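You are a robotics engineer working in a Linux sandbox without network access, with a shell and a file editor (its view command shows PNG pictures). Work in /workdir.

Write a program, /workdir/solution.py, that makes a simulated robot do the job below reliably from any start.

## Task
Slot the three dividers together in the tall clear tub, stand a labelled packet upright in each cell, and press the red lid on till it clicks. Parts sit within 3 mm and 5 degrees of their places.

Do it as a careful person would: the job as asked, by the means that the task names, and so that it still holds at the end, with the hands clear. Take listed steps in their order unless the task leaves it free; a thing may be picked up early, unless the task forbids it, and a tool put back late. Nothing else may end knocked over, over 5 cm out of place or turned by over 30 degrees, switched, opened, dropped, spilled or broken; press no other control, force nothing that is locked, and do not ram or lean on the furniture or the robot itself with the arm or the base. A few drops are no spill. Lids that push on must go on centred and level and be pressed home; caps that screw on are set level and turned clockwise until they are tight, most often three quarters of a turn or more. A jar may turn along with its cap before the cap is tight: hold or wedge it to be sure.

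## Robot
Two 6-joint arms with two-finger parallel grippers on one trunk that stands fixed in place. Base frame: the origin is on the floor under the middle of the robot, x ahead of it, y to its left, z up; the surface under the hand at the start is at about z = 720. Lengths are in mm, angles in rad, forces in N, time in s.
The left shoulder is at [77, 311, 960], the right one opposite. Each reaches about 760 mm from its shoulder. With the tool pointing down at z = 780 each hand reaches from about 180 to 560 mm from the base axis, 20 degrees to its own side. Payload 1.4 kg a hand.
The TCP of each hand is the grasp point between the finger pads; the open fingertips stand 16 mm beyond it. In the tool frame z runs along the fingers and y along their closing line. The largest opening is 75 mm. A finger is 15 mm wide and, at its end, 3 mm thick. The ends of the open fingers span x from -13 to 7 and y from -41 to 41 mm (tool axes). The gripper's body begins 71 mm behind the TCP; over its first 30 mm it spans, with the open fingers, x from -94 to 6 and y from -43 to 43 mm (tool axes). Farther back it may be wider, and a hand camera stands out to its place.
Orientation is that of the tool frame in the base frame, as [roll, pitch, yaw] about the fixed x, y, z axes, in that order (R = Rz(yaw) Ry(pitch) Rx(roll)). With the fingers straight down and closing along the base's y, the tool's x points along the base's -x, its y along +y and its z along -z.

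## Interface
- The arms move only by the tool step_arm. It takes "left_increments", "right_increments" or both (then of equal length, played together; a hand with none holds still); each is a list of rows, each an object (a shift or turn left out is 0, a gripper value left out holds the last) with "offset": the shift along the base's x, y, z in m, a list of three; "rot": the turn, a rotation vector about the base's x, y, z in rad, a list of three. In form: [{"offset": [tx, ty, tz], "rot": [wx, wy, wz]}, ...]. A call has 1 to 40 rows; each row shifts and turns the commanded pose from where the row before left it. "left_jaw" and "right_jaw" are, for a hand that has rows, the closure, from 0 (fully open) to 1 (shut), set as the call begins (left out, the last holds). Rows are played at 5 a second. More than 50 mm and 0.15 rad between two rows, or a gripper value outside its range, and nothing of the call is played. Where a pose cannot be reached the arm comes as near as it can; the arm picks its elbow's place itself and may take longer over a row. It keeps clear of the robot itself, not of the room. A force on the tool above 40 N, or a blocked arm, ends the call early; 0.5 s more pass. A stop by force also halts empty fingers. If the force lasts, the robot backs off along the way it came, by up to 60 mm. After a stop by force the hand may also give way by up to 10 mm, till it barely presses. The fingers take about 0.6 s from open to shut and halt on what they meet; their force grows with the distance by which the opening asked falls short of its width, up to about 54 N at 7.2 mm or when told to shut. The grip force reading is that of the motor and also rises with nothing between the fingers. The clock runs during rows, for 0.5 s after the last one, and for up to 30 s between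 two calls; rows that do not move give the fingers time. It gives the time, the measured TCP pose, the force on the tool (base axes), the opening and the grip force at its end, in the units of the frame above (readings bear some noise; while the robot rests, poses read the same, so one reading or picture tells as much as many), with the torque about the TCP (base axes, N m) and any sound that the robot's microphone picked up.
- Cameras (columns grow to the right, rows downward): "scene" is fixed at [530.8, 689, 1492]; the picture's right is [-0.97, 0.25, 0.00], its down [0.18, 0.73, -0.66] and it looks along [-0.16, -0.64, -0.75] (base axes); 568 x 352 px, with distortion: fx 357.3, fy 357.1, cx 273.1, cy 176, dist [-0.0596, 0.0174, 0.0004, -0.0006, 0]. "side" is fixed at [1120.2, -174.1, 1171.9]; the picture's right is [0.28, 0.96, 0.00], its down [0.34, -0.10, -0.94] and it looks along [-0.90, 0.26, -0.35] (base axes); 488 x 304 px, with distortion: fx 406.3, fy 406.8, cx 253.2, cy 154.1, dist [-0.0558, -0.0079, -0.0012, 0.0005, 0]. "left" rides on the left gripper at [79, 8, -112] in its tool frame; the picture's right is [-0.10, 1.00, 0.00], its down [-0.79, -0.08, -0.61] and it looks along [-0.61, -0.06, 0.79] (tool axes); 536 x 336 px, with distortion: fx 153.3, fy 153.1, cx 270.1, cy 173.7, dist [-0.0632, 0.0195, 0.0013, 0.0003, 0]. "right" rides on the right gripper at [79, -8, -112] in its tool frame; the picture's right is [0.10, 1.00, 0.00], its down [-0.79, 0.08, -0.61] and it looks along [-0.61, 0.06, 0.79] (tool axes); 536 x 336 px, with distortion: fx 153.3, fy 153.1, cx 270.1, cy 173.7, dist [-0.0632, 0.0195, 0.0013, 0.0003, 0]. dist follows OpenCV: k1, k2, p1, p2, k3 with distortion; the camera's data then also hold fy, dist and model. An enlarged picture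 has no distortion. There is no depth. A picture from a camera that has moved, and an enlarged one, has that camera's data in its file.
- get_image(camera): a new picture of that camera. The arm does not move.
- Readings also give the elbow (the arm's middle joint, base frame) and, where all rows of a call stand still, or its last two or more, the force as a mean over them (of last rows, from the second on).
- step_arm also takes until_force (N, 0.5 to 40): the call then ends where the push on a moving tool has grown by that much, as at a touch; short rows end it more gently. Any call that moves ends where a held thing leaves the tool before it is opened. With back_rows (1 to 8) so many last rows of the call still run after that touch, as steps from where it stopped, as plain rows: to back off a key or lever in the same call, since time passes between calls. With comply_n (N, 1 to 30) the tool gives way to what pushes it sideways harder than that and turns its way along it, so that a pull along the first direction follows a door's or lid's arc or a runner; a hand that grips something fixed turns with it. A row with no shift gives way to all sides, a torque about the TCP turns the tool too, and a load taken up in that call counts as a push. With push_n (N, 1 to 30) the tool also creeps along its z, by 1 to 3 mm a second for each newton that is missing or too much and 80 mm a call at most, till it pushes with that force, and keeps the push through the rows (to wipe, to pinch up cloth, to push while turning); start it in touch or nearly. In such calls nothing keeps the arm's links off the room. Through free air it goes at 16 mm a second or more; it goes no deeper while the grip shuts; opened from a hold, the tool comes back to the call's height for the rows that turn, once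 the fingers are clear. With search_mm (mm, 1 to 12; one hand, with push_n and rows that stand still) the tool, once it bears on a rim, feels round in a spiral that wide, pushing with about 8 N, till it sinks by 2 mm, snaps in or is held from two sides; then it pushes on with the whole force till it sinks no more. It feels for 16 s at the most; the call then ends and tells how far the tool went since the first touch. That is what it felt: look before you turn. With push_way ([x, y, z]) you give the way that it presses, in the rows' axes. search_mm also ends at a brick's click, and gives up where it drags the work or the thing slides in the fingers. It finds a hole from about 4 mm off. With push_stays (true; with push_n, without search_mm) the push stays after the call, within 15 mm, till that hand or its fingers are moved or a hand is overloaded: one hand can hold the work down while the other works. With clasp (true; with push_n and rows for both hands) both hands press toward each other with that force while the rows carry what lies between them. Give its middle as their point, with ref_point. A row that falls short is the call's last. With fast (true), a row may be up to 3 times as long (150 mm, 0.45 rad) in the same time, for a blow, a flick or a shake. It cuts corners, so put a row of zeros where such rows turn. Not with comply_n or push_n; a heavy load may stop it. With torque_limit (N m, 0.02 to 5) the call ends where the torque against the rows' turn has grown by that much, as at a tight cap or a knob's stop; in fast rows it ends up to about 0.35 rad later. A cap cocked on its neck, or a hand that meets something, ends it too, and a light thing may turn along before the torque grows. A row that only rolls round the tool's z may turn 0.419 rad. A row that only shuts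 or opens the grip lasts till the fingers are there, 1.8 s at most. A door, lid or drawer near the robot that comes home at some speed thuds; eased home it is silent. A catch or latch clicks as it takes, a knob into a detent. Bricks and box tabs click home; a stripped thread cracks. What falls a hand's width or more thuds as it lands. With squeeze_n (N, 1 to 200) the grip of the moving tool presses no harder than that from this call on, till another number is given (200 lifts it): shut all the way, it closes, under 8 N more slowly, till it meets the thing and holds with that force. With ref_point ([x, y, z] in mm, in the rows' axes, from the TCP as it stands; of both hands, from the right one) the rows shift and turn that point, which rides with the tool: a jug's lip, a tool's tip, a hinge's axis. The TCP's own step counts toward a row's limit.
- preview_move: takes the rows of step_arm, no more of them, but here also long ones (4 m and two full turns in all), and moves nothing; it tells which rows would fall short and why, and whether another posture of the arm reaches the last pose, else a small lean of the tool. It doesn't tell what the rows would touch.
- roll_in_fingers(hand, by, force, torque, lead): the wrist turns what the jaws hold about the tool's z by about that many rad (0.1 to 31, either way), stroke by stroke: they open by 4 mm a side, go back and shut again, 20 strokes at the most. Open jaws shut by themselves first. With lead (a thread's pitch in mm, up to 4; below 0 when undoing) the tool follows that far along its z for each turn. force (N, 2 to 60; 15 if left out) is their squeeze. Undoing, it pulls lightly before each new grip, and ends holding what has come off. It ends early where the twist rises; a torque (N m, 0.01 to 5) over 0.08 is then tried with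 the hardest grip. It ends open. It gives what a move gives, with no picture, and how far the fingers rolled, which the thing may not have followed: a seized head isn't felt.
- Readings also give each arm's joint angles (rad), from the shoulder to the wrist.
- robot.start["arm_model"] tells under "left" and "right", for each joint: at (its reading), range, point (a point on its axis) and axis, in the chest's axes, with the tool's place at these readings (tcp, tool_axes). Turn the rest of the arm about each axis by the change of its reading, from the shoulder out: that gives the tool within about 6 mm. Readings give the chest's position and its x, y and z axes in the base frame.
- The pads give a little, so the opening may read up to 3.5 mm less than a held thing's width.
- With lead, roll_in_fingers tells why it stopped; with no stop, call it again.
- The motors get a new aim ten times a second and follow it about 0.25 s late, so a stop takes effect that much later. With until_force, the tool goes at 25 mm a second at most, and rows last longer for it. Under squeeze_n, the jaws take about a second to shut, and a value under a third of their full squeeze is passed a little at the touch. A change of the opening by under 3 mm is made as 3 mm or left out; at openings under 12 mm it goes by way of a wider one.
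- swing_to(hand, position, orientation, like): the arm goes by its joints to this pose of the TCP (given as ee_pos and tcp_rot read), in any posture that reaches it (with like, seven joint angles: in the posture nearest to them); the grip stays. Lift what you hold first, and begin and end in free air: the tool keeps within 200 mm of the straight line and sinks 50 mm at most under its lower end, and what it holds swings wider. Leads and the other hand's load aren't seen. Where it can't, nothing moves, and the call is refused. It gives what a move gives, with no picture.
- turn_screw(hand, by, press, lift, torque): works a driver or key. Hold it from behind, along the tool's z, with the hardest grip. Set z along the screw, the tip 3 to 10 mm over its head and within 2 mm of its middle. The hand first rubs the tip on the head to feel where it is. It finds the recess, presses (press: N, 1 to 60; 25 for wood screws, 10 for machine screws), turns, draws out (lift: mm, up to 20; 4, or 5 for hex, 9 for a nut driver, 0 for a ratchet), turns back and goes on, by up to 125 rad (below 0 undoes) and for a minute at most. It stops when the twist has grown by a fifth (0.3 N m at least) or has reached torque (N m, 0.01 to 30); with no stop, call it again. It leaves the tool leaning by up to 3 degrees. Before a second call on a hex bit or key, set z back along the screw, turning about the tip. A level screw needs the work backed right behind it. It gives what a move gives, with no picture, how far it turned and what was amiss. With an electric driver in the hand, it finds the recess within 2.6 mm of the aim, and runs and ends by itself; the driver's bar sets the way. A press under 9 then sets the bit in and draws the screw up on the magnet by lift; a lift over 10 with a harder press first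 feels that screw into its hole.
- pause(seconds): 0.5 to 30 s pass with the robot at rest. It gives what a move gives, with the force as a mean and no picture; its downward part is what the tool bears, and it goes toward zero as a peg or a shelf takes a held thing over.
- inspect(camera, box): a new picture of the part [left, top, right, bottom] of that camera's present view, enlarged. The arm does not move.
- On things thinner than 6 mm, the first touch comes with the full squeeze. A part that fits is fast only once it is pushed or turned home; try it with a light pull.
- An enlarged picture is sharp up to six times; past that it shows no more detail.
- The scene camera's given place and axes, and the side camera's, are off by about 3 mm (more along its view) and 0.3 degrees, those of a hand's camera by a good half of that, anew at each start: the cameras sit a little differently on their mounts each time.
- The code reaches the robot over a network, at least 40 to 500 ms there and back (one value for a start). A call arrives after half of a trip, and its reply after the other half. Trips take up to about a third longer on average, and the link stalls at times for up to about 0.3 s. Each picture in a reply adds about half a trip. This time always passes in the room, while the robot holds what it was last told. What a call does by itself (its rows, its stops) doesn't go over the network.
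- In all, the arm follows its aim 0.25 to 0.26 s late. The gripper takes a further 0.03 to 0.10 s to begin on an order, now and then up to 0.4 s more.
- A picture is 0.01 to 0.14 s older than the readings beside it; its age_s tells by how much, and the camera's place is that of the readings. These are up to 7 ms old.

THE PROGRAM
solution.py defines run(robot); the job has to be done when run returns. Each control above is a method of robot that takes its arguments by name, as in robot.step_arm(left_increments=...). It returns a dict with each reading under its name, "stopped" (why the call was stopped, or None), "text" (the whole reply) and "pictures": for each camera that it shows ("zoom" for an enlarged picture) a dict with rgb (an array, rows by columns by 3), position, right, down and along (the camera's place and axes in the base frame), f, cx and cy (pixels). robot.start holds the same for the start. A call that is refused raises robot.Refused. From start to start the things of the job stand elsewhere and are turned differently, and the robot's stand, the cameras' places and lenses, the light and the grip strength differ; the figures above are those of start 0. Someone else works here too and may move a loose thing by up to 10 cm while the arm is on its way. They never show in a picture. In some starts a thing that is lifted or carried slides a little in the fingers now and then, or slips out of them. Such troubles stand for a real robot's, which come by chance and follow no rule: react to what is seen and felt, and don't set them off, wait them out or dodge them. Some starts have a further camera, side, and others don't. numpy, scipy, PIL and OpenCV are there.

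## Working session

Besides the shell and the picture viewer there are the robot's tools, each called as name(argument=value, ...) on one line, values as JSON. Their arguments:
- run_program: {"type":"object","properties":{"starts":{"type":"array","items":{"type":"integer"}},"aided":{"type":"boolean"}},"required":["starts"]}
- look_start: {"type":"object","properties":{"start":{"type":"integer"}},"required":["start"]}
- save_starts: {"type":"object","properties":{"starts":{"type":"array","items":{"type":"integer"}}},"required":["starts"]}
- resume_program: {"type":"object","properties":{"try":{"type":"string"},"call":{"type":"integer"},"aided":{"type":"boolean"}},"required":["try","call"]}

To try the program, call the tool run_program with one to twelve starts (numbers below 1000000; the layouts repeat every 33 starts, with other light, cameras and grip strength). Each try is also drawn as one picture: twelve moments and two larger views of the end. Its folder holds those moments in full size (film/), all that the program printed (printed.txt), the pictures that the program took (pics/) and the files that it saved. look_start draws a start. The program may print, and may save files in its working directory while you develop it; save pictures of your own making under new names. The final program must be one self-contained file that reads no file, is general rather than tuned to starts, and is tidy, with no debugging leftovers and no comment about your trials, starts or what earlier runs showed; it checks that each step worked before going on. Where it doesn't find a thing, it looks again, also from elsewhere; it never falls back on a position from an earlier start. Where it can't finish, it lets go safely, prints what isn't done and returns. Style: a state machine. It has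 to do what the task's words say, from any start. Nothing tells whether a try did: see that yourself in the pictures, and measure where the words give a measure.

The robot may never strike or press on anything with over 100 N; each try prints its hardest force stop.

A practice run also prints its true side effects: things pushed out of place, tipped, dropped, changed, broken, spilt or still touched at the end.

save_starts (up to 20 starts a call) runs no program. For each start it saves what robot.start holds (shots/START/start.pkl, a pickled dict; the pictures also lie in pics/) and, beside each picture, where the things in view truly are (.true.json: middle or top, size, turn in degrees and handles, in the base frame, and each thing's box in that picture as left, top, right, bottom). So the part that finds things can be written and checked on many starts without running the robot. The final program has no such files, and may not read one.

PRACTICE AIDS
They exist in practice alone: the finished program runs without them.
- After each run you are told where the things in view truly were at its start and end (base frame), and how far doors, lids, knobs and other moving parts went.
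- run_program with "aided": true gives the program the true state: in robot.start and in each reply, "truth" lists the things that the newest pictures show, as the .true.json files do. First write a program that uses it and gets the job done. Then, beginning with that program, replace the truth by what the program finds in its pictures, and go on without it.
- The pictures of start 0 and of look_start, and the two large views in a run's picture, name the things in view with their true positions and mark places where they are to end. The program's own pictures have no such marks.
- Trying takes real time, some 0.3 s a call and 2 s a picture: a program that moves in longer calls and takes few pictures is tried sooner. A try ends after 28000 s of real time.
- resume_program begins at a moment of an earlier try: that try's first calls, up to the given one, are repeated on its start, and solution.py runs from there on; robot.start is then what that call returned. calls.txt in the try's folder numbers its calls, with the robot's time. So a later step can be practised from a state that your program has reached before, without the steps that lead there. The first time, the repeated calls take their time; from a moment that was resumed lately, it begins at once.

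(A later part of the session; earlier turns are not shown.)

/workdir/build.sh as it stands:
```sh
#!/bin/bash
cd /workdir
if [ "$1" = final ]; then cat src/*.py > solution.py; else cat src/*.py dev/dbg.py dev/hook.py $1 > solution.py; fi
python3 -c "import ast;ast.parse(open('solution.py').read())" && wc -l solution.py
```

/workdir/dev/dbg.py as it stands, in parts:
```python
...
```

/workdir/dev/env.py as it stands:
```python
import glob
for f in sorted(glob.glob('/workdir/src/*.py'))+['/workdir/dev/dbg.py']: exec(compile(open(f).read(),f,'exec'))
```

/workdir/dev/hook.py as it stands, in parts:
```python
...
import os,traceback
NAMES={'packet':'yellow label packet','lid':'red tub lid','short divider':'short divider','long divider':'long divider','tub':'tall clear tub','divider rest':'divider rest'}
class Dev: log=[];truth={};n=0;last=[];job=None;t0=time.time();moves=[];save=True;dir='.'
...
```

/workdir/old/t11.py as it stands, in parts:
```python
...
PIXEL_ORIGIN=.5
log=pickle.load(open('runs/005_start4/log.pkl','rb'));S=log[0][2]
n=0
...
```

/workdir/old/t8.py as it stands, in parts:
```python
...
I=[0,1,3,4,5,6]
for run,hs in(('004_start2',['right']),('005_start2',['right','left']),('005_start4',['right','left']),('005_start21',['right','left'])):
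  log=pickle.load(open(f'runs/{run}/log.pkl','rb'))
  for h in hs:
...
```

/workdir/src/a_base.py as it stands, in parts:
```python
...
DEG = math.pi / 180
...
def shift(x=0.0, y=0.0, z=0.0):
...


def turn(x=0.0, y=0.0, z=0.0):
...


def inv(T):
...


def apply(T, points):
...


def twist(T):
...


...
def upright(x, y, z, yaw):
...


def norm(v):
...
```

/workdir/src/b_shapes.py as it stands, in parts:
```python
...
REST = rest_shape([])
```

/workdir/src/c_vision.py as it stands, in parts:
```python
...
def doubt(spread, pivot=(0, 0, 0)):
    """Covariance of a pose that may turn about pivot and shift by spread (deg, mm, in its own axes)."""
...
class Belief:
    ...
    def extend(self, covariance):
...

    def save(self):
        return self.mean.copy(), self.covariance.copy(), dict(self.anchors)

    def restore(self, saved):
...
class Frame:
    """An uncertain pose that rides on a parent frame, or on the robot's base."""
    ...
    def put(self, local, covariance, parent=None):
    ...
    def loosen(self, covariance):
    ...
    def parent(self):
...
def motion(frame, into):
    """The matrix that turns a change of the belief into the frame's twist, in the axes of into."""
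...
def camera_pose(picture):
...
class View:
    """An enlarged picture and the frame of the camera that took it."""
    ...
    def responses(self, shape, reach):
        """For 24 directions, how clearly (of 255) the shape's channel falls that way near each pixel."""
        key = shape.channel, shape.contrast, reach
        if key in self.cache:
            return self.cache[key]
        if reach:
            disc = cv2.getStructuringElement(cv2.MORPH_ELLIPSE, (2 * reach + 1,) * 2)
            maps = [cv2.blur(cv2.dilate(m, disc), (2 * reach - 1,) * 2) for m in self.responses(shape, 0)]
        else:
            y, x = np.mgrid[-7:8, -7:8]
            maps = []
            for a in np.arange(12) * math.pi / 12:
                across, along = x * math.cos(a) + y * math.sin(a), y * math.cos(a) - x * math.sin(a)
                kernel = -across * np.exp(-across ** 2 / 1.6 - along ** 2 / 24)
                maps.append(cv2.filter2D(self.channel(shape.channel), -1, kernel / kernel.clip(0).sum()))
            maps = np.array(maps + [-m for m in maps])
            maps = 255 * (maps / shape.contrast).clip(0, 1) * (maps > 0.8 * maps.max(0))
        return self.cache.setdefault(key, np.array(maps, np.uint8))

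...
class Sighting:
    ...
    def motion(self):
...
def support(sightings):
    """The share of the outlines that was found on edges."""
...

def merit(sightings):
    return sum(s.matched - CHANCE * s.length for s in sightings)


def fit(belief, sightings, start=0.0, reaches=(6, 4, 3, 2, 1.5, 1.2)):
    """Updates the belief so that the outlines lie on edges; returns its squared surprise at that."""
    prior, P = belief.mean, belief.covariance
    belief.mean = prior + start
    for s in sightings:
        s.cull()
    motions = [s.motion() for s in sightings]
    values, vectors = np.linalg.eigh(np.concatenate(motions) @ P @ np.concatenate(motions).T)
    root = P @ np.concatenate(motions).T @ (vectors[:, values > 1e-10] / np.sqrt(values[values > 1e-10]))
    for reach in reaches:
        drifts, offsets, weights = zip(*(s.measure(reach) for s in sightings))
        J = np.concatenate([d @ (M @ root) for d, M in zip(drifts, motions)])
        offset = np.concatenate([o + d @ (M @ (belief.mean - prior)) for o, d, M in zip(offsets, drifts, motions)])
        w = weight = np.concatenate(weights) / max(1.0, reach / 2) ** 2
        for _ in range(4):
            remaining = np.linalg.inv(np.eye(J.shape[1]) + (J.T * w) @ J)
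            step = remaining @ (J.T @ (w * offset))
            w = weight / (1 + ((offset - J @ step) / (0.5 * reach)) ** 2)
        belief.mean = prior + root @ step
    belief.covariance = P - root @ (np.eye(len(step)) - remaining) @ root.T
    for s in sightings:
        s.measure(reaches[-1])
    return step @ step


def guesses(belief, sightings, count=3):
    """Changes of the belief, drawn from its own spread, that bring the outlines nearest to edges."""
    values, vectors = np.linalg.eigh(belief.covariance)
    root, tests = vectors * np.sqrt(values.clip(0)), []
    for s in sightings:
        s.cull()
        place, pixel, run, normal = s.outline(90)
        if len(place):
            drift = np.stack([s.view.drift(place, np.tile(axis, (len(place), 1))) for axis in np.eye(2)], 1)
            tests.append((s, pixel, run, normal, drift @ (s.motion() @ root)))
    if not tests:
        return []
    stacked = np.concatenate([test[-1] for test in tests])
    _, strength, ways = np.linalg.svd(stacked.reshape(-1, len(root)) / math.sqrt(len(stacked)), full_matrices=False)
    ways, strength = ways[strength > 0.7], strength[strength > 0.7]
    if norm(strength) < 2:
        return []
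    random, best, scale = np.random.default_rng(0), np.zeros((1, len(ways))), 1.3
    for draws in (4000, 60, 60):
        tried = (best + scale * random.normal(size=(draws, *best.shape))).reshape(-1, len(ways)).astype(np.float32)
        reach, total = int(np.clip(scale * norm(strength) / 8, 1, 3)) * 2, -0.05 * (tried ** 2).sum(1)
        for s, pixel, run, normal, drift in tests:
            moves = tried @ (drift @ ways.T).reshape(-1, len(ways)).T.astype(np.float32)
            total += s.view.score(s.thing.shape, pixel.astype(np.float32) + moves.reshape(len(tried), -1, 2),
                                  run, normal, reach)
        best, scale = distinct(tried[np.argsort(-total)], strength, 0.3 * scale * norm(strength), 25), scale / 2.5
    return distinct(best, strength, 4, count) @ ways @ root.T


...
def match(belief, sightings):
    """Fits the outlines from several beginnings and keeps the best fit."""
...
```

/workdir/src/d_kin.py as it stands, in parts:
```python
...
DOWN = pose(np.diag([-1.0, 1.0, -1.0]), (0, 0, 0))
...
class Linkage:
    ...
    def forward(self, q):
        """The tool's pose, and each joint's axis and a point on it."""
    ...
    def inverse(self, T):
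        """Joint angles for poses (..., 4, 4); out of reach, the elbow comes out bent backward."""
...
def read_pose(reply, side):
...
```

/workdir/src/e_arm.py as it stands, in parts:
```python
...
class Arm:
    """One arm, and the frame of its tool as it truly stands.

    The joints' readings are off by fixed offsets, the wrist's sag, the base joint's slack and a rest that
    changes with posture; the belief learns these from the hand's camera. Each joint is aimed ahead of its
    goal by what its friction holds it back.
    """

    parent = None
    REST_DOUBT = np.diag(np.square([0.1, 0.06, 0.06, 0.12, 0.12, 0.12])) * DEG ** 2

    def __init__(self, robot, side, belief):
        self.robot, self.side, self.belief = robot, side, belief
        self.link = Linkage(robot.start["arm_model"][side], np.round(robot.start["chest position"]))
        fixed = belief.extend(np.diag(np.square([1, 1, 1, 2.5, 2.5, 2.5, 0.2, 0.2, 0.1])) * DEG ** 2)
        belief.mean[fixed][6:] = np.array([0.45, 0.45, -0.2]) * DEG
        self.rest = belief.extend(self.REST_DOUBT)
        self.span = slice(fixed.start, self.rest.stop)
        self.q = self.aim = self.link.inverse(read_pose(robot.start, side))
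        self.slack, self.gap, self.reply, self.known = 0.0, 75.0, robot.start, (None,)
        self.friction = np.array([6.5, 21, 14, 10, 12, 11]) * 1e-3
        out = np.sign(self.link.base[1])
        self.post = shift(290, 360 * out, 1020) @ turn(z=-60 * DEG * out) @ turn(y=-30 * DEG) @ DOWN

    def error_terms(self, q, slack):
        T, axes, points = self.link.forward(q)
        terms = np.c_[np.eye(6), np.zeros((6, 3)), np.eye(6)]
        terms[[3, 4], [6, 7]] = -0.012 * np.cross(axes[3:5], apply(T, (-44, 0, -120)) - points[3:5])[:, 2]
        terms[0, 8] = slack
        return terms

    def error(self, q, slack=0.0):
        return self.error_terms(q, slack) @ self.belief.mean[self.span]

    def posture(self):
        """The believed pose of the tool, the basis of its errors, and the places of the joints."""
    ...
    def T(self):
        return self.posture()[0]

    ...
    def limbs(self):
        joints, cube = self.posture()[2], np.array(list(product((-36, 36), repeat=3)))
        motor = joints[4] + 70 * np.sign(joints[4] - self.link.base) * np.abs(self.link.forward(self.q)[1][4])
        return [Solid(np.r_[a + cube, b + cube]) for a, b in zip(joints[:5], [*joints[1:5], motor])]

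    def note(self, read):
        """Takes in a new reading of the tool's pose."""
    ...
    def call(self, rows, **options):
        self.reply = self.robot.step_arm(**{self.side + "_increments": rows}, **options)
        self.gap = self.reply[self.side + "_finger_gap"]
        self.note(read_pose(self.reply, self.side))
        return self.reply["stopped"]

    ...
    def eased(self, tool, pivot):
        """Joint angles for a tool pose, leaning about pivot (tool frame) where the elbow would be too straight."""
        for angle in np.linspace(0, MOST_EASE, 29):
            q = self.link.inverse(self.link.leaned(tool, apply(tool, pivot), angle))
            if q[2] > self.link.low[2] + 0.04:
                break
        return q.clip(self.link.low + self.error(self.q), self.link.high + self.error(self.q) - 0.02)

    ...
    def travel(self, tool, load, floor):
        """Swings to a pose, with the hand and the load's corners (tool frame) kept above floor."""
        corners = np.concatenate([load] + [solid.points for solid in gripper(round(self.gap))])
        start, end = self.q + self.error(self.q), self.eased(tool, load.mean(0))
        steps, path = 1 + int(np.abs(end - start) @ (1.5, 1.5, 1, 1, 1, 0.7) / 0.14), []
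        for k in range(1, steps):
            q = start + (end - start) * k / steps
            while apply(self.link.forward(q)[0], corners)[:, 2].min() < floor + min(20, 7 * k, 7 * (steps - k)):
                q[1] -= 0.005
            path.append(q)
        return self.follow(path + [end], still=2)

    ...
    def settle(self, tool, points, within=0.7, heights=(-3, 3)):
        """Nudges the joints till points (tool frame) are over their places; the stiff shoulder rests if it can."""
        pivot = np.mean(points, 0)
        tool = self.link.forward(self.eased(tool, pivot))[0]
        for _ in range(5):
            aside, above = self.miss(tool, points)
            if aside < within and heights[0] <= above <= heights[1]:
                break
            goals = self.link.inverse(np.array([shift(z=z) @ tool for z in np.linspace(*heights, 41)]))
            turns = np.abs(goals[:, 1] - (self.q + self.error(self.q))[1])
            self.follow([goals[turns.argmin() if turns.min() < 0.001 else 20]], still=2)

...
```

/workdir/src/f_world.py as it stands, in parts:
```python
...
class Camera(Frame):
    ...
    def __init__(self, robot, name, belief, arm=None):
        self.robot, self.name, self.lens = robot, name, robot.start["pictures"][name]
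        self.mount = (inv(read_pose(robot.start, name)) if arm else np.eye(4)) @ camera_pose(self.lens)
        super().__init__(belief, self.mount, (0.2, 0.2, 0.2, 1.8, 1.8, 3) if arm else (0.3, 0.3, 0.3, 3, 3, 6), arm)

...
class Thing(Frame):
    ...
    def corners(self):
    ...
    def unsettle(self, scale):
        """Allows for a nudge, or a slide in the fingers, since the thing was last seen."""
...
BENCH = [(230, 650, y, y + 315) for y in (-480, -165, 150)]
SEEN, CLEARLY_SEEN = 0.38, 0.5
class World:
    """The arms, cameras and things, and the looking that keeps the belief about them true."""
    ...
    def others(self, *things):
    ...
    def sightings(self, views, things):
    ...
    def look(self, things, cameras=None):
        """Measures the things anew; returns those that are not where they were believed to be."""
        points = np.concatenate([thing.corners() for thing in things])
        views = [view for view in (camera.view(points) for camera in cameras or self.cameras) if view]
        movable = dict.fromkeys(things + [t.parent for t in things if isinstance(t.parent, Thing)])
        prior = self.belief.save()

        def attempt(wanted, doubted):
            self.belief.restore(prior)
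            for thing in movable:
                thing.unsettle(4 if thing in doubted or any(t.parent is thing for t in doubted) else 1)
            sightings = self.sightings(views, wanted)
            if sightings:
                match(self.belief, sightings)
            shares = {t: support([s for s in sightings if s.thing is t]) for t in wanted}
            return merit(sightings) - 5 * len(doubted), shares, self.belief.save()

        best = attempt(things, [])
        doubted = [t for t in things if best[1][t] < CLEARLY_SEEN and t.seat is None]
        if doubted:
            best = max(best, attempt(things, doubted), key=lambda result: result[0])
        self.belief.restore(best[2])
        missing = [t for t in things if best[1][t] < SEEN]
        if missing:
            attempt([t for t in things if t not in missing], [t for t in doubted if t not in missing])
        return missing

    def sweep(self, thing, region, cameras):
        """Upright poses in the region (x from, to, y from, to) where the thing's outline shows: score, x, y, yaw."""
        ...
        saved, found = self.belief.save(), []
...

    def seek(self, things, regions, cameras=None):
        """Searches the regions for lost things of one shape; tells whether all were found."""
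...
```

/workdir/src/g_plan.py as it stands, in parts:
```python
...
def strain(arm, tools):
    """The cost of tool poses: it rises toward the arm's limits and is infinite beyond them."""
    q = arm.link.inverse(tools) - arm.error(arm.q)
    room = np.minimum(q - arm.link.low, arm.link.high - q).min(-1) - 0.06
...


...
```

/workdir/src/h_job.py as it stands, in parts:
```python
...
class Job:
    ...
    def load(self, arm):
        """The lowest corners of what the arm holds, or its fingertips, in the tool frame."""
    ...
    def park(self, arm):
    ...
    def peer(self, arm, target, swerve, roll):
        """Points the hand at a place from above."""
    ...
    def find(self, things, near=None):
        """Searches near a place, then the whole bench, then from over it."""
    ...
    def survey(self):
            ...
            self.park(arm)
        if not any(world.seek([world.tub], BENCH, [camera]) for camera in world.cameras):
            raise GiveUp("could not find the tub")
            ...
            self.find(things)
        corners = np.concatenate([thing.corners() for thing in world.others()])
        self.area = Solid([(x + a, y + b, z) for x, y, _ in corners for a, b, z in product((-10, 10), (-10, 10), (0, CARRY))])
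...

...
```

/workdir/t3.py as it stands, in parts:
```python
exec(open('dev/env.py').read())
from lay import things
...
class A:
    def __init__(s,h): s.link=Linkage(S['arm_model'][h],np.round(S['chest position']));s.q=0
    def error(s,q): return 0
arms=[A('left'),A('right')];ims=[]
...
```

View /workdir/v.png

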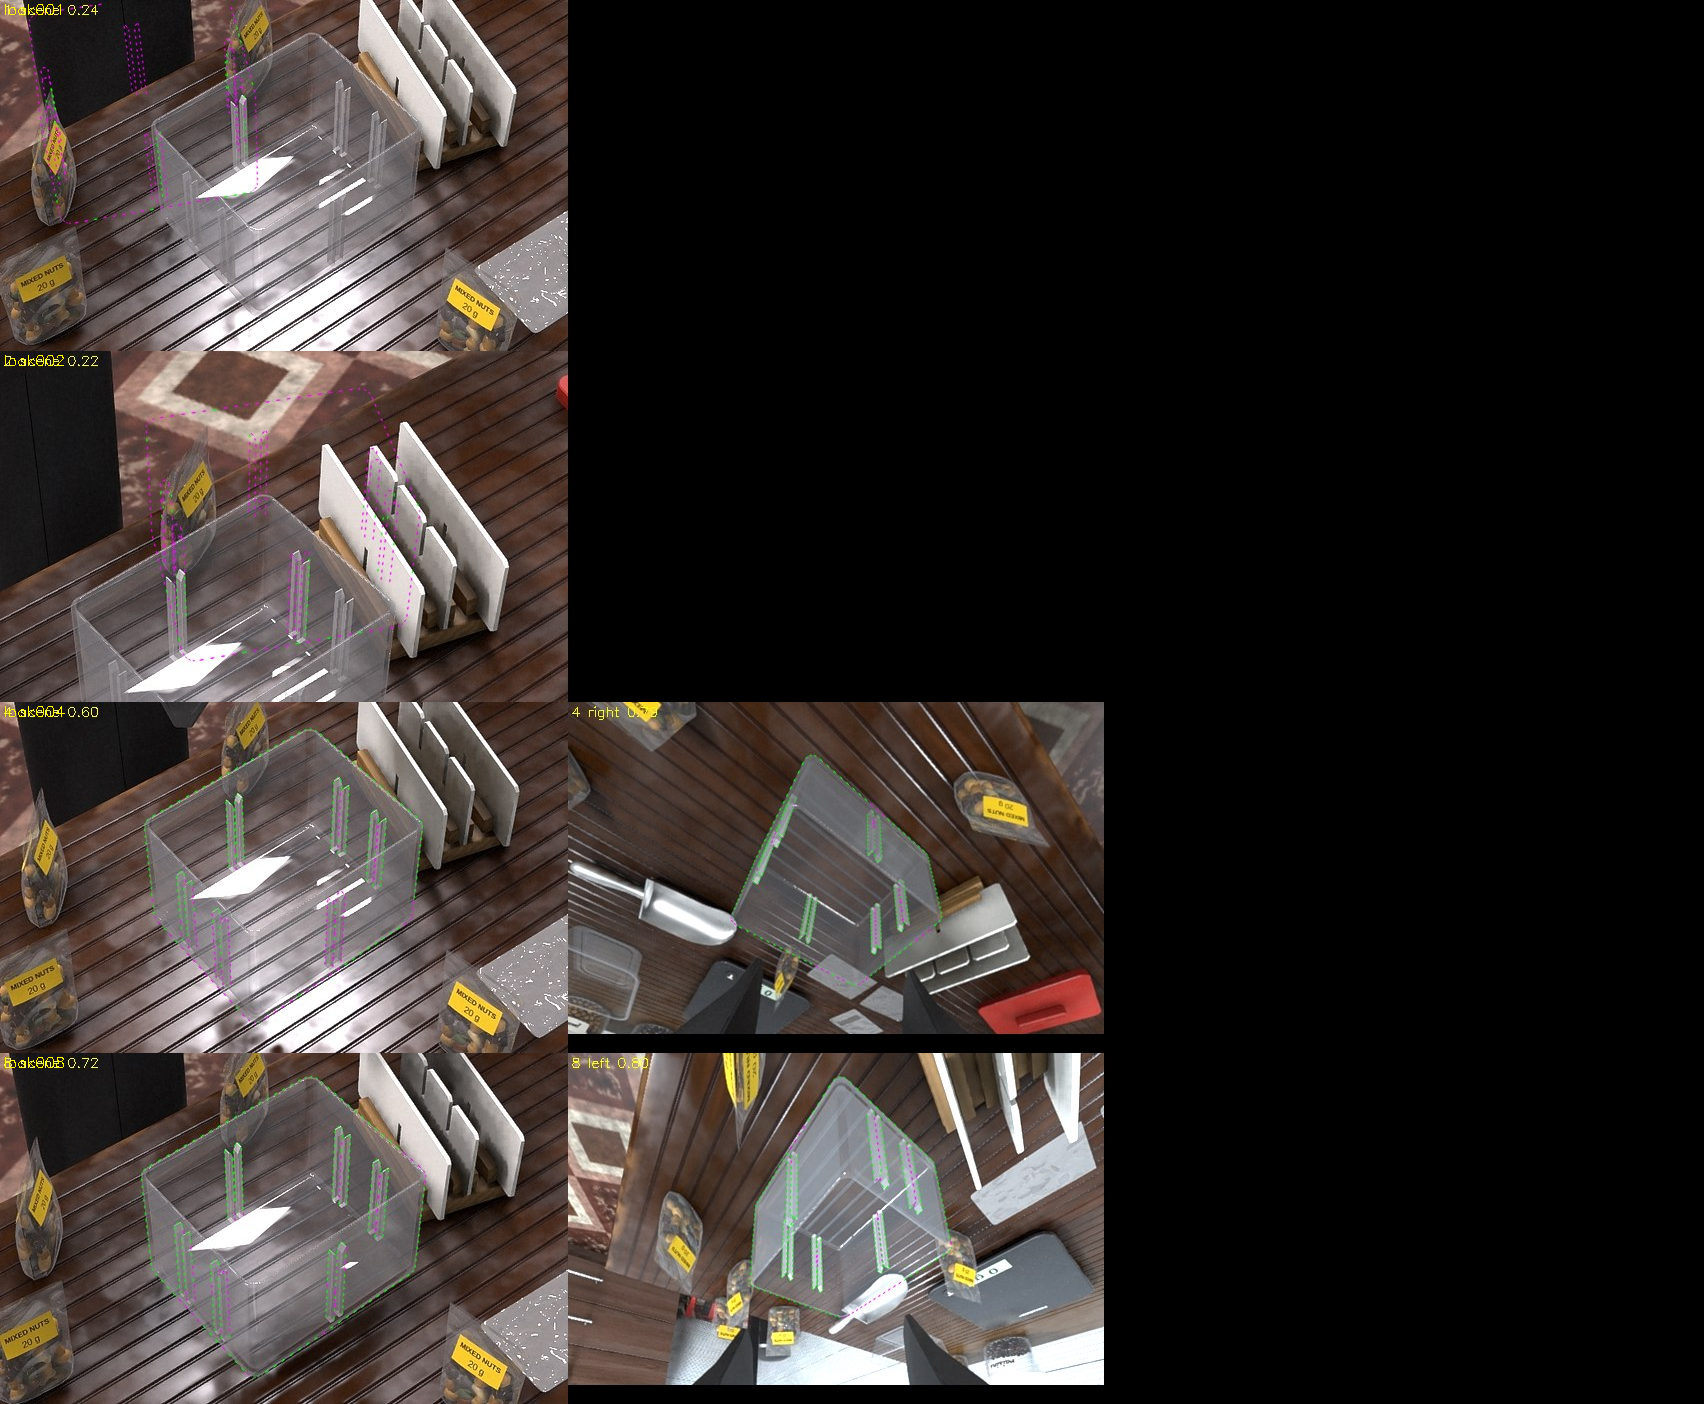

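```bash
cd /workdir && cat > t4.py <<'E'
import os;os.environ['OMP_NUM_THREADS']=os.environ['OPENBLAS_NUM_THREADS']='1'
exec(open('dev/env.py').read())
class R: pass
for run in('005_start2','005_start4','005_start21','010_start2'):
  log=pickle.load(open(f'runs/{run}/log.pkl','rb'))
  for free in(0,1):
    R.start=log[0][2];w=World(R);B=w.belief
    t=[t for t in log[0][2]['truth'] if t['name']=='tall clear tub'][0];T0=upright(*t['centre'][:2],720,t['yaw']*DEG)
    w.tub.put(T0,doubt((0,0,.3,.3,.3,0) if not free else (.2,.2,1,6,6,.2)));w.tub.found=True;su=[]
    for n,k,r in log[1:]:
        if n=='step_arm':
            for a in w.arms: a.note(read_pose(r,a.side));new=True
        if n=='inspect' and k['camera'] in('left','right') and new:
            c=[c for c in w.cameras if c.name==k['camera']][0];p=dict(r['pictures']['zoom'])
            if p['rgb'].ndim==1: p['rgb']=cv2.imdecode(p['rgb'],1);new=False
            if norm((c.parent.T-c.parent.post)[:3,3])<40: continue
            c.parent.note(camera_pose(p)@inv(c.mount));S=w.sightings([View(p,c)],[w.tub]);pr=B.save();x=match(B,S)
            if support(S)<.5: B.restore(pr);x=-1
            su.append(x)
    print(run,free,np.array(su).round().astype(int),twist(inv(T0)@w.tub.T)/U)
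    if not free:
      for c in w.cameras[1:]: print('    ',c.name,B.mean[c.parent.span][:9]/DEG,B.mean[c.span]/U)
E
python3 t4.py
```

```text
005_start2 0 [ 2  3  3  1  1  3  2  0  2  1  0  0  1  2  1  1  1  3  2  0  1  1  8 20  8  7  8  3  5 21 -1 12] [0.   0.   0.29 0.58 0.78 0.  ]
     right [ 0.76 -0.33  0.48 -1.1   1.52 -2.52  0.6   0.58 -0.18] [ 0.01 -0.16 -0.15  0.22 -1.13 -1.89]
     left [ 0.84 -2.72  3.81 -3.61 -0.81  2.16  0.13  0.62 -0.17] [ 0.04  0.14 -0.    2.72 -4.44  4.61]
005_start2 1 [ 2  1  2  0  1  1  1  0  3  0  1  0  1  3  1  0  1  4  1  0  1  1  4  7  4  1  1  2  1  2 -1  2] [-0.31  0.02 -1.26 12.14  6.36  0.02]
005_start4 0 [1 6 7 2 5 1 1 3 1 3 2 0 2 1 2 2 1 1 3 2 1 3 4 2 5 3 4 1 5 5 1 1] [ 0.    0.    0.3  -0.87  0.24  0.  ]
     right [-0.07 -0.77  1.46 -1.85 -0.5  -1.21  0.47  0.59 -0.16] [ 0.12 -0.1  -0.04 -1.5   0.25  1.01]
     left [-0.66 -0.82  2.1  -1.47 -1.62  1.89  0.28  0.54 -0.15] [-0.15  0.02 -0.01  0.24 -1.38 -1.07]
005_start4 1 [0 2 3 1 2 0 0 2 1 1 1 0 0 0 3 1 0 1 1 1 1 1 2 0 1 1 4 0 2 0 3 1] [-0.25 -0.27 -0.06 -3.4   1.6  -0.01]
005_start21 0 [ 2  3  5  3  6  2  6 10  2 12  6  7  8  2  7  3  1  2  1 11  3  3  1  1  3  1  1  0  1  0  3  1] [ 0.    0.   -0.21  0.47 -0.77  0.  ]
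     right [-0.67  0.45 -0.18  1.05  0.66  2.31  0.66  0.43 -0.27] [ 0.15  0.08  0.08 -0.22  0.44  1.07]
     left [-0.19  0.37 -0.19  0.77  0.72  0.94  0.56  0.5  -0.19] [ 0.08 -0.02 -0.05  0.94  2.74  2.83]
005_start21 1 [2 3 3 2 1 1 4 5 0 2 2 2 2 2 4 2 2 0 1 5 2 1 1 2 2 1 1 0 1 1 2 0] [-0.58  0.14 -0.33  1.95 -7.35  0.  ]
010_start2 0 [ 2  2  4  0  4 27 41 17] [ 0.    0.   -0.23  0.32  0.63  0.  ]
     right [ 0.92 -0.3   0.45 -1.1   1.67 -1.89  0.51  0.53 -0.19] [-0.08 -0.1  -0.08 -0.36 -1.62 -2.49]
     left [ 0.38 -1.6   3.56 -5.22 -1.5   1.39  0.2   0.78 -0.18] [ 0.14  0.18  0.17 -1.19  4.57 -2.88]
010_start2 1 [2 2 1 0 3 6 7 2] [-0.19 -0.12 -1.16 10.66  7.71  0.  ]
```

```bash
cd /workdir && sed -i 's/np.square(\[1, 1, 1, 2.5, 2.5, 2.5, 0.2, 0.2, 0.1\])/np.square([3, 3, 3, 3, 3, 3, 0.15, 0.15, 0.05])/; s/np.array(\[0.45, 0.45, -0.2\])/np.array([0.52, 0.52, -0.19])/' src/e_arm.py && cat >> t4.py <<'E'
      for a in w.arms:
        for p in((400,0,800),(450,200*np.sign(a.link.base[1]),800),(300,300*np.sign(a.link.base[1]),950)):
          q=a.link.inverse(shift(*p)@DOWN);print('      ',twist(inv(a.link.forward(q)[0])@a.link.forward(q+a.error(q))[0]).__truediv__(U).round(1),end='')
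        print()
E
python3 t4.py
```

```text
005_start2 0 [ 1  3  2  1  1  4  2  0  2  1  0  0  1  3  1  1  1  3  2  0  1  1  5 20 13 18  9  3  3 45 -1 20] [0.   0.   0.21 0.53 0.77 0.  ]
     right [ 0.77 -0.32  0.48 -1.11  1.53 -2.44  0.6   0.6  -0.18] [ 0.01 -0.17 -0.15  0.21 -1.13 -1.92]
     left [ 0.79 -4.17  6.55 -5.49 -0.97  2.    0.26  0.64 -0.14] [ 0.29  0.27  0.12  2.32 -3.22  5.94]
       [ 0.6 -1.7 -3.2 -1.1  1.1  0.6]       [ 1.3 -1.3 -3.2 -2.4 -0.3  0.4]       [ 1.5 -0.9 -3.2 -2.5 -3.   1.2]
       [ 2.7 -1.8 -1.2  6.4 -8.  -4.7]       [ 1.7 -2.8 -1.2  6.7 -8.5 -2.3]       [ 1.  -3.1 -1.2  7.8 -7.5 12. ]
005_start2 1 [ 1  1  2  0  1  1  1  0  3  0  1  0  1  4  1  0  1  4  1  0  1  1  3  6  5  1  1  2  2  3 -1  2] [-0.31  0.01 -1.3  12.61  6.49  0.02]
005_start4 0 [ 0  5  6  2  7  1  1  3  1  3  2  0  2  1  2  2  1  1  3  2  1  3  3  2  4  3  5  2  5 10  2  1] [ 0.   0.   0.3 -0.8  0.2  0. ]
     right [-0.06 -0.81  1.53 -1.89 -0.49 -1.2   0.5   0.6  -0.17] [ 0.12 -0.1  -0.04 -1.49  0.26  1.05]
     left [-0.67 -1.52  3.31 -2.21 -1.63  1.9   0.4   0.57 -0.17] [-0.1   0.01 -0.02  0.39 -1.5  -0.23]
       [-1.1 -0.6 -1.1 -1.1  1.1  0.4]       [-0.7 -1.  -1.1 -0.9  0.3  0.9]       [-0.5 -1.2 -1.1 -0.8  0.3  3.8]
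       [ 1.5  0.7 -2.6  2.6  1.3  1.1]       [ 1.7 -0.  -2.6  6.  -0.2  2.1]       [ 1.6 -0.4 -2.6  6.3 -3.5  7.7]
005_start4 1 [0 2 3 1 2 0 0 2 1 1 1 0 0 0 3 1 0 1 1 1 1 1 1 0 1 1 4 1 2 0 3 1] [-0.25 -0.26 -0.06 -3.42  1.67 -0.01]
005_start21 0 [ 1  4  5  3  6  2  6 11  2 12  7  7  8  2  7  3  1  2  1 11  3  3  0  1  3  2  1  0  1  0  3  1] [ 0.    0.   -0.22  0.49 -0.77  0.  ]
     right [-0.68  0.45 -0.2   1.08  0.66  2.32  0.67  0.49 -0.25] [ 0.14  0.08  0.08 -0.23  0.36  1.16]
     left [-0.19  0.4  -0.25  0.81  0.72  0.94  0.58  0.55 -0.19] [ 0.08 -0.03 -0.05  0.96  2.71  2.87]
       [ 1.3  0.6  3.  -1.  -6.7  2.3]       [ 1.   1.1  3.   2.9 -5.7  1.6]       [ 0.7  1.3  3.   3.6 -2.9  0.1]
       [-1.2  0.3 -1.1  0.2  4.   1.9]       [-0.9  0.8 -1.1  2.1  3.3  1.3]       [-0.7  1.  -1.1  2.3  2.2 -0. ]
005_start21 1 [1 3 3 2 1 1 4 5 0 2 2 2 2 2 5 2 2 0 1 5 2 1 1 2 2 1 1 0 1 1 2 1] [-0.57  0.15 -0.36  2.23 -7.32 -0.  ]
010_start2 0 [ 1  2  3  0  3 29 36 12] [ 0.    0.   -0.25  0.25  0.55  0.  ]
     right [ 0.95 -0.33  0.52 -1.15  1.7  -1.85  0.55  0.56 -0.19] [-0.09 -0.1  -0.07 -0.37 -1.58 -2.5 ]
     left [ 0.37 -1.96  4.29 -5.89 -1.57  1.35  0.35  0.68 -0.17] [ 0.19  0.19  0.17 -0.73  5.03 -2.86]
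       [ 0.8 -1.8 -2.8 -0.5  2.3  0.7]       [ 1.4 -1.3 -2.8 -2.1  0.9  0.5]       [ 1.7 -1.  -2.8 -2.5 -2.3  1.3]
       [  3.5  -1.8  -0.9  -1.  -11.4   3.2]       [ 2.4 -3.1 -0.9 -2.7 -9.1  4.7]       [ 1.6 -3.5 -0.9 -4.5 -7.2 12. ]
010_start2 1 [1 1 1 0 2 6 6 2] [-0.19 -0.12 -1.2  11.    7.9   0.  ]
```

```bash
cd /workdir && python3 - <<'E'
s=open('src/e_arm.py').read()
s=s.replace("    parent = None\n    REST","    REST")
s=s.replace("        fixed = belief.extend(","        self.parent = Frame(belief, np.eye(4), (0, 0))\n        self.parent.loosen(doubt((0.7, 0.7, 0, 4, 4, 4), self.link.base))\n        fixed = belief.extend(")
s=s.replace("        return self.posture()[0]","        return self.parent.T @ self.posture()[0]")
open('src/e_arm.py','w').write(s)
s=open('t4.py').read()
s=s[:s.index("      for a in w.arms:\n        for p in")].replace("B.mean[c.span]/U)","B.mean[c.span]/U,twist(shift(*-c.parent.link.base)@c.parent.parent.T@shift(*c.parent.link.base))/U)")
open('t4.py','w').write(s)
E
python3 t4.py
```

```text
005_start2 0 [ 1  2  2  0  1  2  1  0  2  0  1  0  1  3  1  0  0  4  1  0  1  1  4 10  6  1  1  1  1  3 -1  2] [ 0.    0.   -0.04  0.06  0.09  0.  ]
     right [ 0.24 -0.34 -0.04 -0.67  1.35 -2.69  0.62  0.55 -0.19] [ 0.01 -0.12 -0.12  0.18 -0.63 -2.24] [-0.2  -0.07  0.   -3.06  3.29 -2.57]
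     left [ 0.01 -0.07 -0.59 -2.85 -1.88  1.33  0.36  0.57 -0.18] [ 0.18  0.07  0.02  0.76 -0.14  3.34] [  0.58  -0.48   0.   -12.82   7.27  -3.14]
005_start2 1 [ 1  1  2  0  1  1  1  0  2  0  1  0  1  3  1  0  0  4  1  0  1  1  3  5  4  1  0  1  1  2 -1  1] [-0.11  0.01 -0.65  7.59  6.37  0.01]
005_start4 0 [0 2 4 1 1 0 0 1 1 1 1 0 0 0 2 1 0 2 0 1 1 1 2 1 1 1 3 1 1 0 2 1] [ 0.    0.    0.08 -0.04  0.03  0.  ]
     right [-0.34  0.02  0.3  -1.4  -0.96 -1.18  0.54  0.58 -0.19] [ 0.11 -0.09 -0.02 -1.66  0.46  0.77] [-0.42 -0.37  0.   -3.84  0.34 -0.76]
     left [-0.75 -0.11  0.38 -1.2  -2.22  1.83  0.44  0.55 -0.19] [ 0.01 -0.04 -0.06  0.53 -0.43 -0.75] [ 0.52 -0.24  0.   -3.96  4.02 -1.11]
005_start4 1 [0 1 3 1 1 0 0 2 1 1 1 0 0 0 3 1 0 1 0 1 1 1 1 0 1 1 3 1 1 0 2 1] [-0.01 -0.06  0.02 -3.33  2.5   0.  ]
005_start21 0 [1 2 1 1 0 2 4 4 1 2 1 2 1 1 3 2 2 0 1 4 1 1 0 1 2 0 1 0 1 0 2 1] [ 0.    0.   -0.02  0.01 -0.04  0.  ]
     right [-0.21  0.39  0.81  1.05 -0.04  2.61  0.62  0.57 -0.21] [ 0.06  0.04  0.06 -0.52  0.66  0.36] [-0.21 -1.15  0.    6.37 -0.65 -2.79]
     left [-0.06 -0.08 -0.07  0.74  0.36  1.33  0.56  0.55 -0.19] [ 0.11  0.03 -0.02  1.08  2.49  3.13] [ 0.55 -0.08  0.    2.25  1.26  0.31]
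005_start21 1 [1 2 1 1 0 2 4 3 1 2 1 2 1 1 3 2 2 0 1 4 1 1 0 1 2 0 1 0 1 0 2 1] [-0.1  -0.05 -0.15  1.47 -3.86  0.  ]
010_start2 0 [1 1 1 0 2 9 5 1] [ 0.    0.   -0.12  0.04  0.08  0.  ]
     right [ 0.32 -0.45  0.23 -0.9   1.5  -2.58  0.53  0.53 -0.18] [ 0.06 -0.06 -0.05 -0.28 -1.26 -1.82] [-0.13 -0.    0.   -3.03  3.32 -1.01]
     left [-0.15 -0.88  0.67 -3.67 -2.02  1.23  0.46  0.54 -0.19] [ 0.11  0.04 -0.    0.89  1.51  1.19] [  0.99  -0.32   0.   -10.69   2.97  -0.9 ]
010_start2 1 [1 1 1 0 2 4 4 1] [-0.07 -0.02 -0.63  6.    6.22  0.  ]
```

```bash
cd /workdir && sed -i 's/doubt((0.7, 0.7, 0, 4, 4, 4)/doubt((1.5, 1.5, 0, 15, 15, 15)/; s/np.square(\[3, 3, 3, 3, 3, 3,/np.square([1, 1, 1, 3, 3, 3,/' src/e_arm.py && cat >> t4.py <<'E'
      for a in w.arms:
        for p in((400,0,800),(450,200,800),(300,300,950),(350,300,750),(300,100,900)):
          q=a.link.inverse(shift(*p*np.array([1,np.sign(a.link.base[1]),1]))@DOWN);print('    ',(a.parent.T@a.link.forward(q+a.error(q))[0]-a.link.forward(q)[0])[:3,3].round(1),end='')
        print()
E
sed -i 's/for free in(0,1)/for free in(0,)/' t4.py; python3 t4.py
```

```text
005_start2 0 [ 1  1  2  0  1  1  1  0  2  0  1  0  1  3  1  0  0  4  1  0  1  1  2  3  3  1  0  1  1  3 -1  1] [ 0.    0.   -0.05  0.    0.01  0.  ]
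     right [ 0.17 -0.28 -0.11 -0.58  1.36 -2.76  0.62  0.55 -0.19] [ 0.01 -0.12 -0.11  0.2  -0.49 -2.33] [-0.15 -0.14  0.   -3.45  3.84 -3.29]
     left [-0.28  0.1  -0.73 -3.15 -1.98  1.07  0.37  0.57 -0.18] [ 0.15  0.02 -0.02  0.68  0.2   3.06] [  0.78  -0.33   0.   -15.69   6.63  -0.89]
     [ 1.5  1.5 -1.6]     [ 1.4 -0.5 -0.9]     [-0.4 -1.5 -1.5]     [ 1.4 -1.9 -1.3]     [ 1.2  1.  -2.2]
     [-3.5 -5.1 -1.5]     [1.4 0.5 0.4]     [1.1 1.5 1. ]     [4.  4.5 0.2]     [-3.6 -6.6 -0.6]
005_start4 0 [0 1 3 1 1 0 0 1 1 1 1 0 0 0 3 1 0 1 0 1 1 1 1 0 1 1 2 1 1 0 2 1] [ 0.    0.   -0.02 -0.    0.    0.  ]
     right [-0.44  0.1   0.23 -1.35 -0.98 -1.19  0.54  0.58 -0.19] [ 0.11 -0.09 -0.02 -1.66  0.45  0.77] [-0.41 -0.43  0.   -4.33  1.09 -0.91]
     left [-0.57 -0.02  0.1  -1.28 -2.28  1.94  0.45  0.55 -0.19] [ 0.02 -0.03 -0.05  0.56 -0.45 -0.79] [ 0.73 -0.16  0.   -3.4   6.05  0.18]
     [ 0.8  1.2 -2.4]     [ 1.  -0.3 -0.9]     [ 0.3  1.  -1.3]     [ 0.9 -0.8 -0.7]     [-0.4  2.7 -2.2]
     [-0.1  1.8 -2.4]     [ 1.3  3.  -0.6]     [ 1.6  0.5 -0.2]     [2.  3.6 0.1]     [-1.  -0.4 -1.6]
005_start21 0 [1 1 0 2 0 2 3 3 1 2 1 2 1 1 3 1 3 0 1 4 2 1 0 1 2 0 0 0 0 0 2 1] [ 0.    0.    0.01 -0.01  0.    0.  ]
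     right [-0.11  0.56  0.66  1.25 -0.08  2.68  0.63  0.58 -0.21] [ 0.05  0.03  0.05 -0.57  0.91  0.11] [-0.12 -1.35  0.    6.85 -1.27 -4.15]
     left [ 0.03 -0.2  -0.04  0.61  0.31  1.45  0.55  0.54 -0.19] [0.12 0.05 0.   1.09 2.31 3.24] [0.76 0.01 0.   2.7  2.01 1.49]
     [ 3.  -6.3 -2.6]     [ 0.4 -2.5 -0.1]     [-1.3  0.6 -2.1]     [-0.4  0.  -0.4]     [ 0.9 -5.  -3.3]
     [ 1.7  4.7 -0.6]     [1.1 4.1 2. ]     [0.4 1.8 2.9]     [1.2 4.4 3. ]     [1.4 3.5 0.3]
010_start2 0 [1 1 1 0 2 2 3 1] [ 0.    0.   -0.07  0.    0.01  0.  ]
     right [ 0.24 -0.36 -0.08 -0.62  1.51 -2.72  0.53  0.53 -0.19] [ 0.07 -0.06 -0.06 -0.05 -1.2  -1.72] [-0.04 -0.03  0.   -3.61  3.49 -2.26]
     left [-0.34 -0.16 -0.2  -3.4  -1.98  1.07  0.49  0.52 -0.2 ] [ 0.11  0.01 -0.03  0.77  0.33  2.56] [  0.82  -0.39   0.   -14.31   4.32   0.13]
     [ 1.2  1.8 -0.2]     [ 1.1 -0.4 -0. ]     [-0.5 -2.  -0.8]     [ 1.1 -1.9 -0.5]     [ 1.   0.8 -1.1]
     [-2.5 -6.3 -0.5]     [ 1.7 -1.   1.5]     [ 1.1 -0.6  1.1]     [3.6 2.6 1.4]     [-3.2 -7.8 -0.3]
```

```bash
cd /workdir && cat > ed.py <<'E'
def edit(f,*pairs):
    s=open('/workdir/'+f).read()
    for p in pairs:
        if len(p)==2:
            assert p[0] in s,('missing',f,p[0]);s=s.replace(*p)
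        else:
            a=s.index(p[0]);b=s.index(p[1],a) if p[1] else len(s);s=s[:a]+p[2]+s[b:]
    open('/workdir/'+f,'w').write(s)
E
python3 - <<'E'
from ed import edit
edit('src/c_vision.py',('''    def save(self):''','''    def confine(self, H, sigma):
        """Takes in that H times the errors is within about sigma of its mean."""
        shared = H @ self.covariance
        self.covariance -= shared.T @ np.linalg.solve(shared @ H.T + np.diag(np.square(sigma)), shared)

    def save(self):'''),
('np.mgrid[-7:8, -7:8]','np.mgrid[-5:6, -5:6]'),
('''along ** 2 / 24)
''','''along ** 2 / 40)
                kernel[np.abs(kernel) < 0.15] = 0
'''),('+ 1)\n\n\ndef merit','+ 3)\n\n\ndef merit'),
('for draws in (4000, 60, 60):','for draws in (int(np.clip(20 * strength @ strength, 1500, 20000)), 60, 60):'))
edit('src/e_arm.py',
('        self.parent = Frame(belief','        self.rest = belief','''        self.parent = Frame(belief, np.eye(4), (0, 0))
        self.parent.loosen(doubt((1, 1, 0, 10, 10, 6), self.link.base))
        fixed = belief.extend(np.diag(np.square([0.6, 0.5, 0.6, 2.5, 2.5, 2.5, 0.1, 0.1, 0.04])) * DEG ** 2)
        belief.mean[fixed][6:] = np.array([0.54, 0.56, -0.19]) * DEG
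'''),
('''        self.q = self.aim = self.link.inverse(read_pose(robot.start, side))
''',''),
('''turn(y=-30 * DEG) @ DOWN
''','''turn(y=-30 * DEG) @ DOWN
        for x, y, z in (400, 80, 800), (450, 280, 780), (300, 280, 950):
            self.q = self.link.inverse(shift(x, y * out, z) @ DOWN)
            belief.confine(motion(self, self.T)[3:], (4, 5, 3))
        self.q = self.aim = self.link.inverse(read_pose(robot.start, side))

    def joints(self, tools):
        return self.link.inverse(inv(self.parent.T) @ tools)

    def tool(self, q):
        return self.parent.T @ self.link.forward(q)[0]
'''),
('''    The joints' readings are off by fixed offsets, the wrist's sag, the base joint's slack and a rest that
    changes with posture;''','''    The readings are off by the base's place, joint offsets, the wrist's sag, the first joint's slack and a
    rest that changes with posture;'''),
('q = self.link.inverse(self.link.leaned','q = self.joints(self.link.leaned'),
('apply(self.link.forward(q)[0], corners)','apply(self.tool(q), corners)'),
('tool = self.link.forward(self.eased(tool, pivot))[0]','tool = self.tool(self.eased(tool, pivot))'),
('goals = self.link.inverse(np.array','goals = self.joints(np.array'),
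('joints, cube = self.posture()[2],','joints, cube = apply(self.parent.T, self.posture()[2]),'))
edit('src/g_plan.py',('q = arm.link.inverse(tools) -','q = arm.joints(tools) -'))
edit('t3.py',("    def error(s,q)","    def joints(s,T): return s.link.inverse(T)\n    def error(s,q)"))
edit('src/f_world.py',('        prior = self.belief.save()\n\n        def attempt','    def sweep','''        before = self.belief.save()

        def attempt(doubted):
            self.belief.restore(before)
            for thing in movable:
                thing.unsettle(4 if any(thing in (t, t.parent) for t in doubted) else 1)
            prior, sightings = self.belief.save(), self.sightings(views, things)
            match(self.belief, sightings)
            return merit(sightings) - 5 * len(doubted), sightings, prior, self.belief.mean - prior[0]

        def below(share):
            return [t for t in things if support([s for s in best[1] if s.thing is t]) < share]

        best = attempt([])
        doubted = [t for t in below(CLEARLY_SEEN) if t.seat is None]
        if doubted:
            best = max(best, attempt(doubted), key=lambda result: result[0])
        missing, (_, sightings, prior, change) = below(SEEN), best
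        self.belief.restore(prior)
        fit(self.belief, [s for s in sightings if s.thing not in missing and support([s]) > 0.3], change, (2, 1.5, 1.2))
        return missing

'''))
edit('src/c_vision.py',('''    prior, P = belief.mean, belief.covariance
''','''    if not sightings:
        return 0.0
    prior, P = belief.mean, belief.covariance
'''))
edit('src/h_job.py',('        if not any(world.seek([world.tub]','        corners = np.concatenate([thing.corners() for','''        scene, kinds = world.cameras[0], ([world.rest], [world.lid], world.packets, [world.tub])
        for things in kinds[:3]:
            world.seek(things, BENCH, [scene])
        for camera in world.cameras[1:]:
            world.look(world.others(world.rest), [scene, camera])
        for things in kinds:
            if not all(thing.found for thing in things):
                self.find([thing for thing in things if not thing.found])
        for arm, camera in zip(world.arms, world.cameras[1:]):
            for swerve, roll in (0, 0), (0.25, 1.2), (-0.25, 0), (0.1, -1.2):
                self.peer(arm, apply(world.tub.T, (0, 0, 50)), swerve, roll)
                world.look([world.tub, *world.dividers], [scene, camera])
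            self.park(arm)
'''))
E
./build.sh
```

```text
1357 solution.py
```

run_program(starts=[2], aided=true)

```text
start 2: the program ran to its end; ended at 531 s after 384 calls; force stops 0; side effects: tub packet1 is still touched; picture: runs/011_start2/film.png
truly, at the start (base frame, mm): tall clear tub middle [432.0, -92.0, 770.0], turned -88.0 degrees; short divider middle [414.0, 60.0, 766.0], turned -14.0 degrees; long divider middle [420.0, 87.0, 766.0], turned -14.0 degrees; long divider middle [407.0, 32.0, 766.0], turned -14.0 degrees; yellow label packet middle [305.0, -34.0, 764.0], turned 117.0 degrees; yellow label packet middle [434.0, -366.0, 764.0], turned 8.0 degrees; yellow label packet middle [319.0, -218.0, 764.0], turned -42.0 degrees; yellow label packet middle [515.0, -333.0, 764.0], turned 41.0 degrees; yellow label packet middle [593.0, -60.0, 764.0], turned -168.0 degrees; yellow label packet middle [410.0, -274.0, 764.0], turned 86.0 degrees; red tub lid middle [421.0, 322.0, 736.0], turned 169.0 degrees; flour scoop middle [600.0, -230.0, 736.0], turned -86.0 degrees; divider rest middle [414.0, 60.0, 734.0], turned -104.0 degrees; small zip bag middle [582.0, 32.0, 722.0]; kitchen scale tare button middle [674.0, -115.0, 739.0], slid to -0.0 (shut 0.0, open 2.0)
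truly, at the end (base frame, mm): tall clear tub middle [430.0, -90.0, 770.0], turned -88.0 degrees; short divider middle [430.0, -90.0, 756.0], turned 2.0 degrees; long divider middle [410.0, -90.0, 756.0], turned -88.0 degrees; long divider middle [449.0, -89.0, 756.0], turned 92.0 degrees; yellow label packet middle [305.0, -34.0, 764.0], turned 117.0 degrees; yellow label packet middle [392.0, -128.0, 768.0], turned 92.0 degrees; yellow label packet middle [319.0, -218.0, 764.0], turned -42.0 degrees; yellow label packet middle [432.0, -55.0, 768.0], turned 92.0 degrees; yellow label packet middle [593.0, -60.0, 764.0], turned -168.0 degrees; yellow label packet middle [432.0, -127.0, 768.0], turned 92.0 degrees; red tub lid middle [421.0, 322.0, 736.0], turned 169.0 degrees; divider rest middle [413.0, 58.0, 734.0], turned -105.0 degrees; flour scoop middle [600.0, -230.0, 736.0], turned -86.0 degrees; small zip bag middle [582.0, 32.0, 722.0]; kitchen scale tare button middle [674.0, -115.0, 739.0], slid to -0.0 (shut 0.0, open 2.0); small zip bag middle [580.0, 142.0, 722.0]
truly, parts that move: kitchen scale tare button slides from 0 (shut) to 2 (open) mm: -0 at the start, -0 to -0 on the way, -0 at the end
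9  1.3 -0.2] yaw -0.4 tilt 0.3/0
GRIP c328 431s
  look 65 c332 0.2s packet 0.82 (s0.00/0 r0.80/53 l0.73/10) err [-1.4  2.4 -0.2] yaw -0.3 tilt 0.3/0
       settle 1.2 0.3 -> 1.2 0.3 in 0
       settle 2.3 0.1 -> 2.3 1.9 in 5
LIFT c339 440s
  look 66 c343 0.4s packet 0.54 (s0.00/0 r0.43/30 l0.71/9) err [-1.1  2.1  0. ] yaw -0.8 tilt 1.8/0
       misfit [   1.8   -0.9  -84.6 -236.   -31.7  105.1] gap 2.0 F [-0.7, 0.3, -3.4] slid [ 1.9  0.4 -0.6  2.2  0.  -2.5]
CARRY c343 444s
  look 67 c347 0.7s packet 0.50 (s0.70/18 r0.37/28 l0.24/9) err [-3.2  1.5  0.1] yaw -0.2 tilt 0.5/2 | tub 0.79 (s0.69/203 r0.82/143 l0.84/195) err [-1.7  1.2 -0.2] yaw -0.2 tilt 0.0/0
       misfit [  0.5   0.2  -0.   -0.9   2.  108.3] gap 2.0 F [-0.2, -0.2, 1.8] slid [ 2.1  0.1 -0.6  1.4 -0.  -0.3]
INSERT c347 450s
       settle 2.2 3.3 -> 4.8 -1.4 in 5
  look 68 c355 0.5s packet 0.49 (s0.70/17 r0.37/28 l0.23/9) err [-2.5  1.8  0.9] yaw -1.0 tilt 0.8/2 | tub 0.78 (s0.68/204 r0.82/138 l0.84/194) err [-1.5  1.2 -0.2] yaw -0.2 tilt 0.0/0
       misfit [  0.8   0.1   0.2  -1.4   3.7 104.1] gap 2.0 F [-1.9, -1.3, 1.1] slid [ 2.2  0.3 -0.6  1.4  0.  -0.2]
       settle 4.1 -0.9 -> 1.8 2.7 in 5
  look 69 c363 0.5s packet 0.52 (s0.70/17 r0.40/27 l0.23/9) err [-2.8  1.8  0.3] yaw -0.1 tilt 0.4/2 | tub 0.79 (s0.69/201 r0.84/143 l0.84/192) err [-1.6  1.1 -0.2] yaw -0.2 tilt 0.0/0
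       misfit [  0.4  -0.2   0.1   0.8   1.6 107.5] gap 2.0 F [-2.0, -1.0, -2.5] slid [ 2.2  0.5 -0.6  1.4  0.  -0.5]
       settle 1.9 2.5 -> 2.2 0.4 in 5
  look 70 c371 0.5s packet 0.51 (s0.70/18 r0.39/27 l0.24/9) err [-3.1  2.   0.7] yaw -0.1 tilt 0.3/2 | tub 0.78 (s0.68/203 r0.83/143 l0.83/192) err [-1.7  1.2 -0.2] yaw -0.2 tilt 0.0/0
       misfit [  0.3   0.1   0.   -0.3   0.8 105.9] gap 2.0 F [0.1, 0.0, 1.8] slid [ 2.4  0.5 -0.6  1.3  0.1 -0.3]
       settle 2.7 -0.8 -> 2.1 0.8 in 5
  look 71 c380 0.6s packet 0.50 (s0.70/18 r0.39/27 l0.20/10) err [-3.2  1.4  0.7] yaw -0.2 tilt 0.3/2 | tub 0.79 (s0.69/209 r0.84/152 l0.82/200) err [-1.7  1.3 -0.2] yaw -0.2 tilt 0.0/0
       misfit [ 0.3  0.1  0.  -1.   1.  72.9] gap 2.0 F [-0.2, 0.1, -1.7] slid [ 2.4  0.6 -0.6  1.2  0.1 -0.3]
  look 72 c384 0.8s MISSING packet 0.33 (s0.52/11 r0.20/23 l0.20/7) err [-2.4  1.1  1. ] yaw -0.1 tilt 0.6/2 | tub 0.78 (s0.69/198 r0.77/156 l0.84/200) err [-1.7  1.2 -0.2] yaw -0.2 tilt 0.1/0
       misfit [ 0.3  0.4  0.1 -1.5  2.1  2.2] gap 2.0 F [1.4, 0.9, 5.2] slid [ 2.3  0.6 -0.6  1.2  0.1 -0.4]
Not finished: lost the thing
END c384 492s
```

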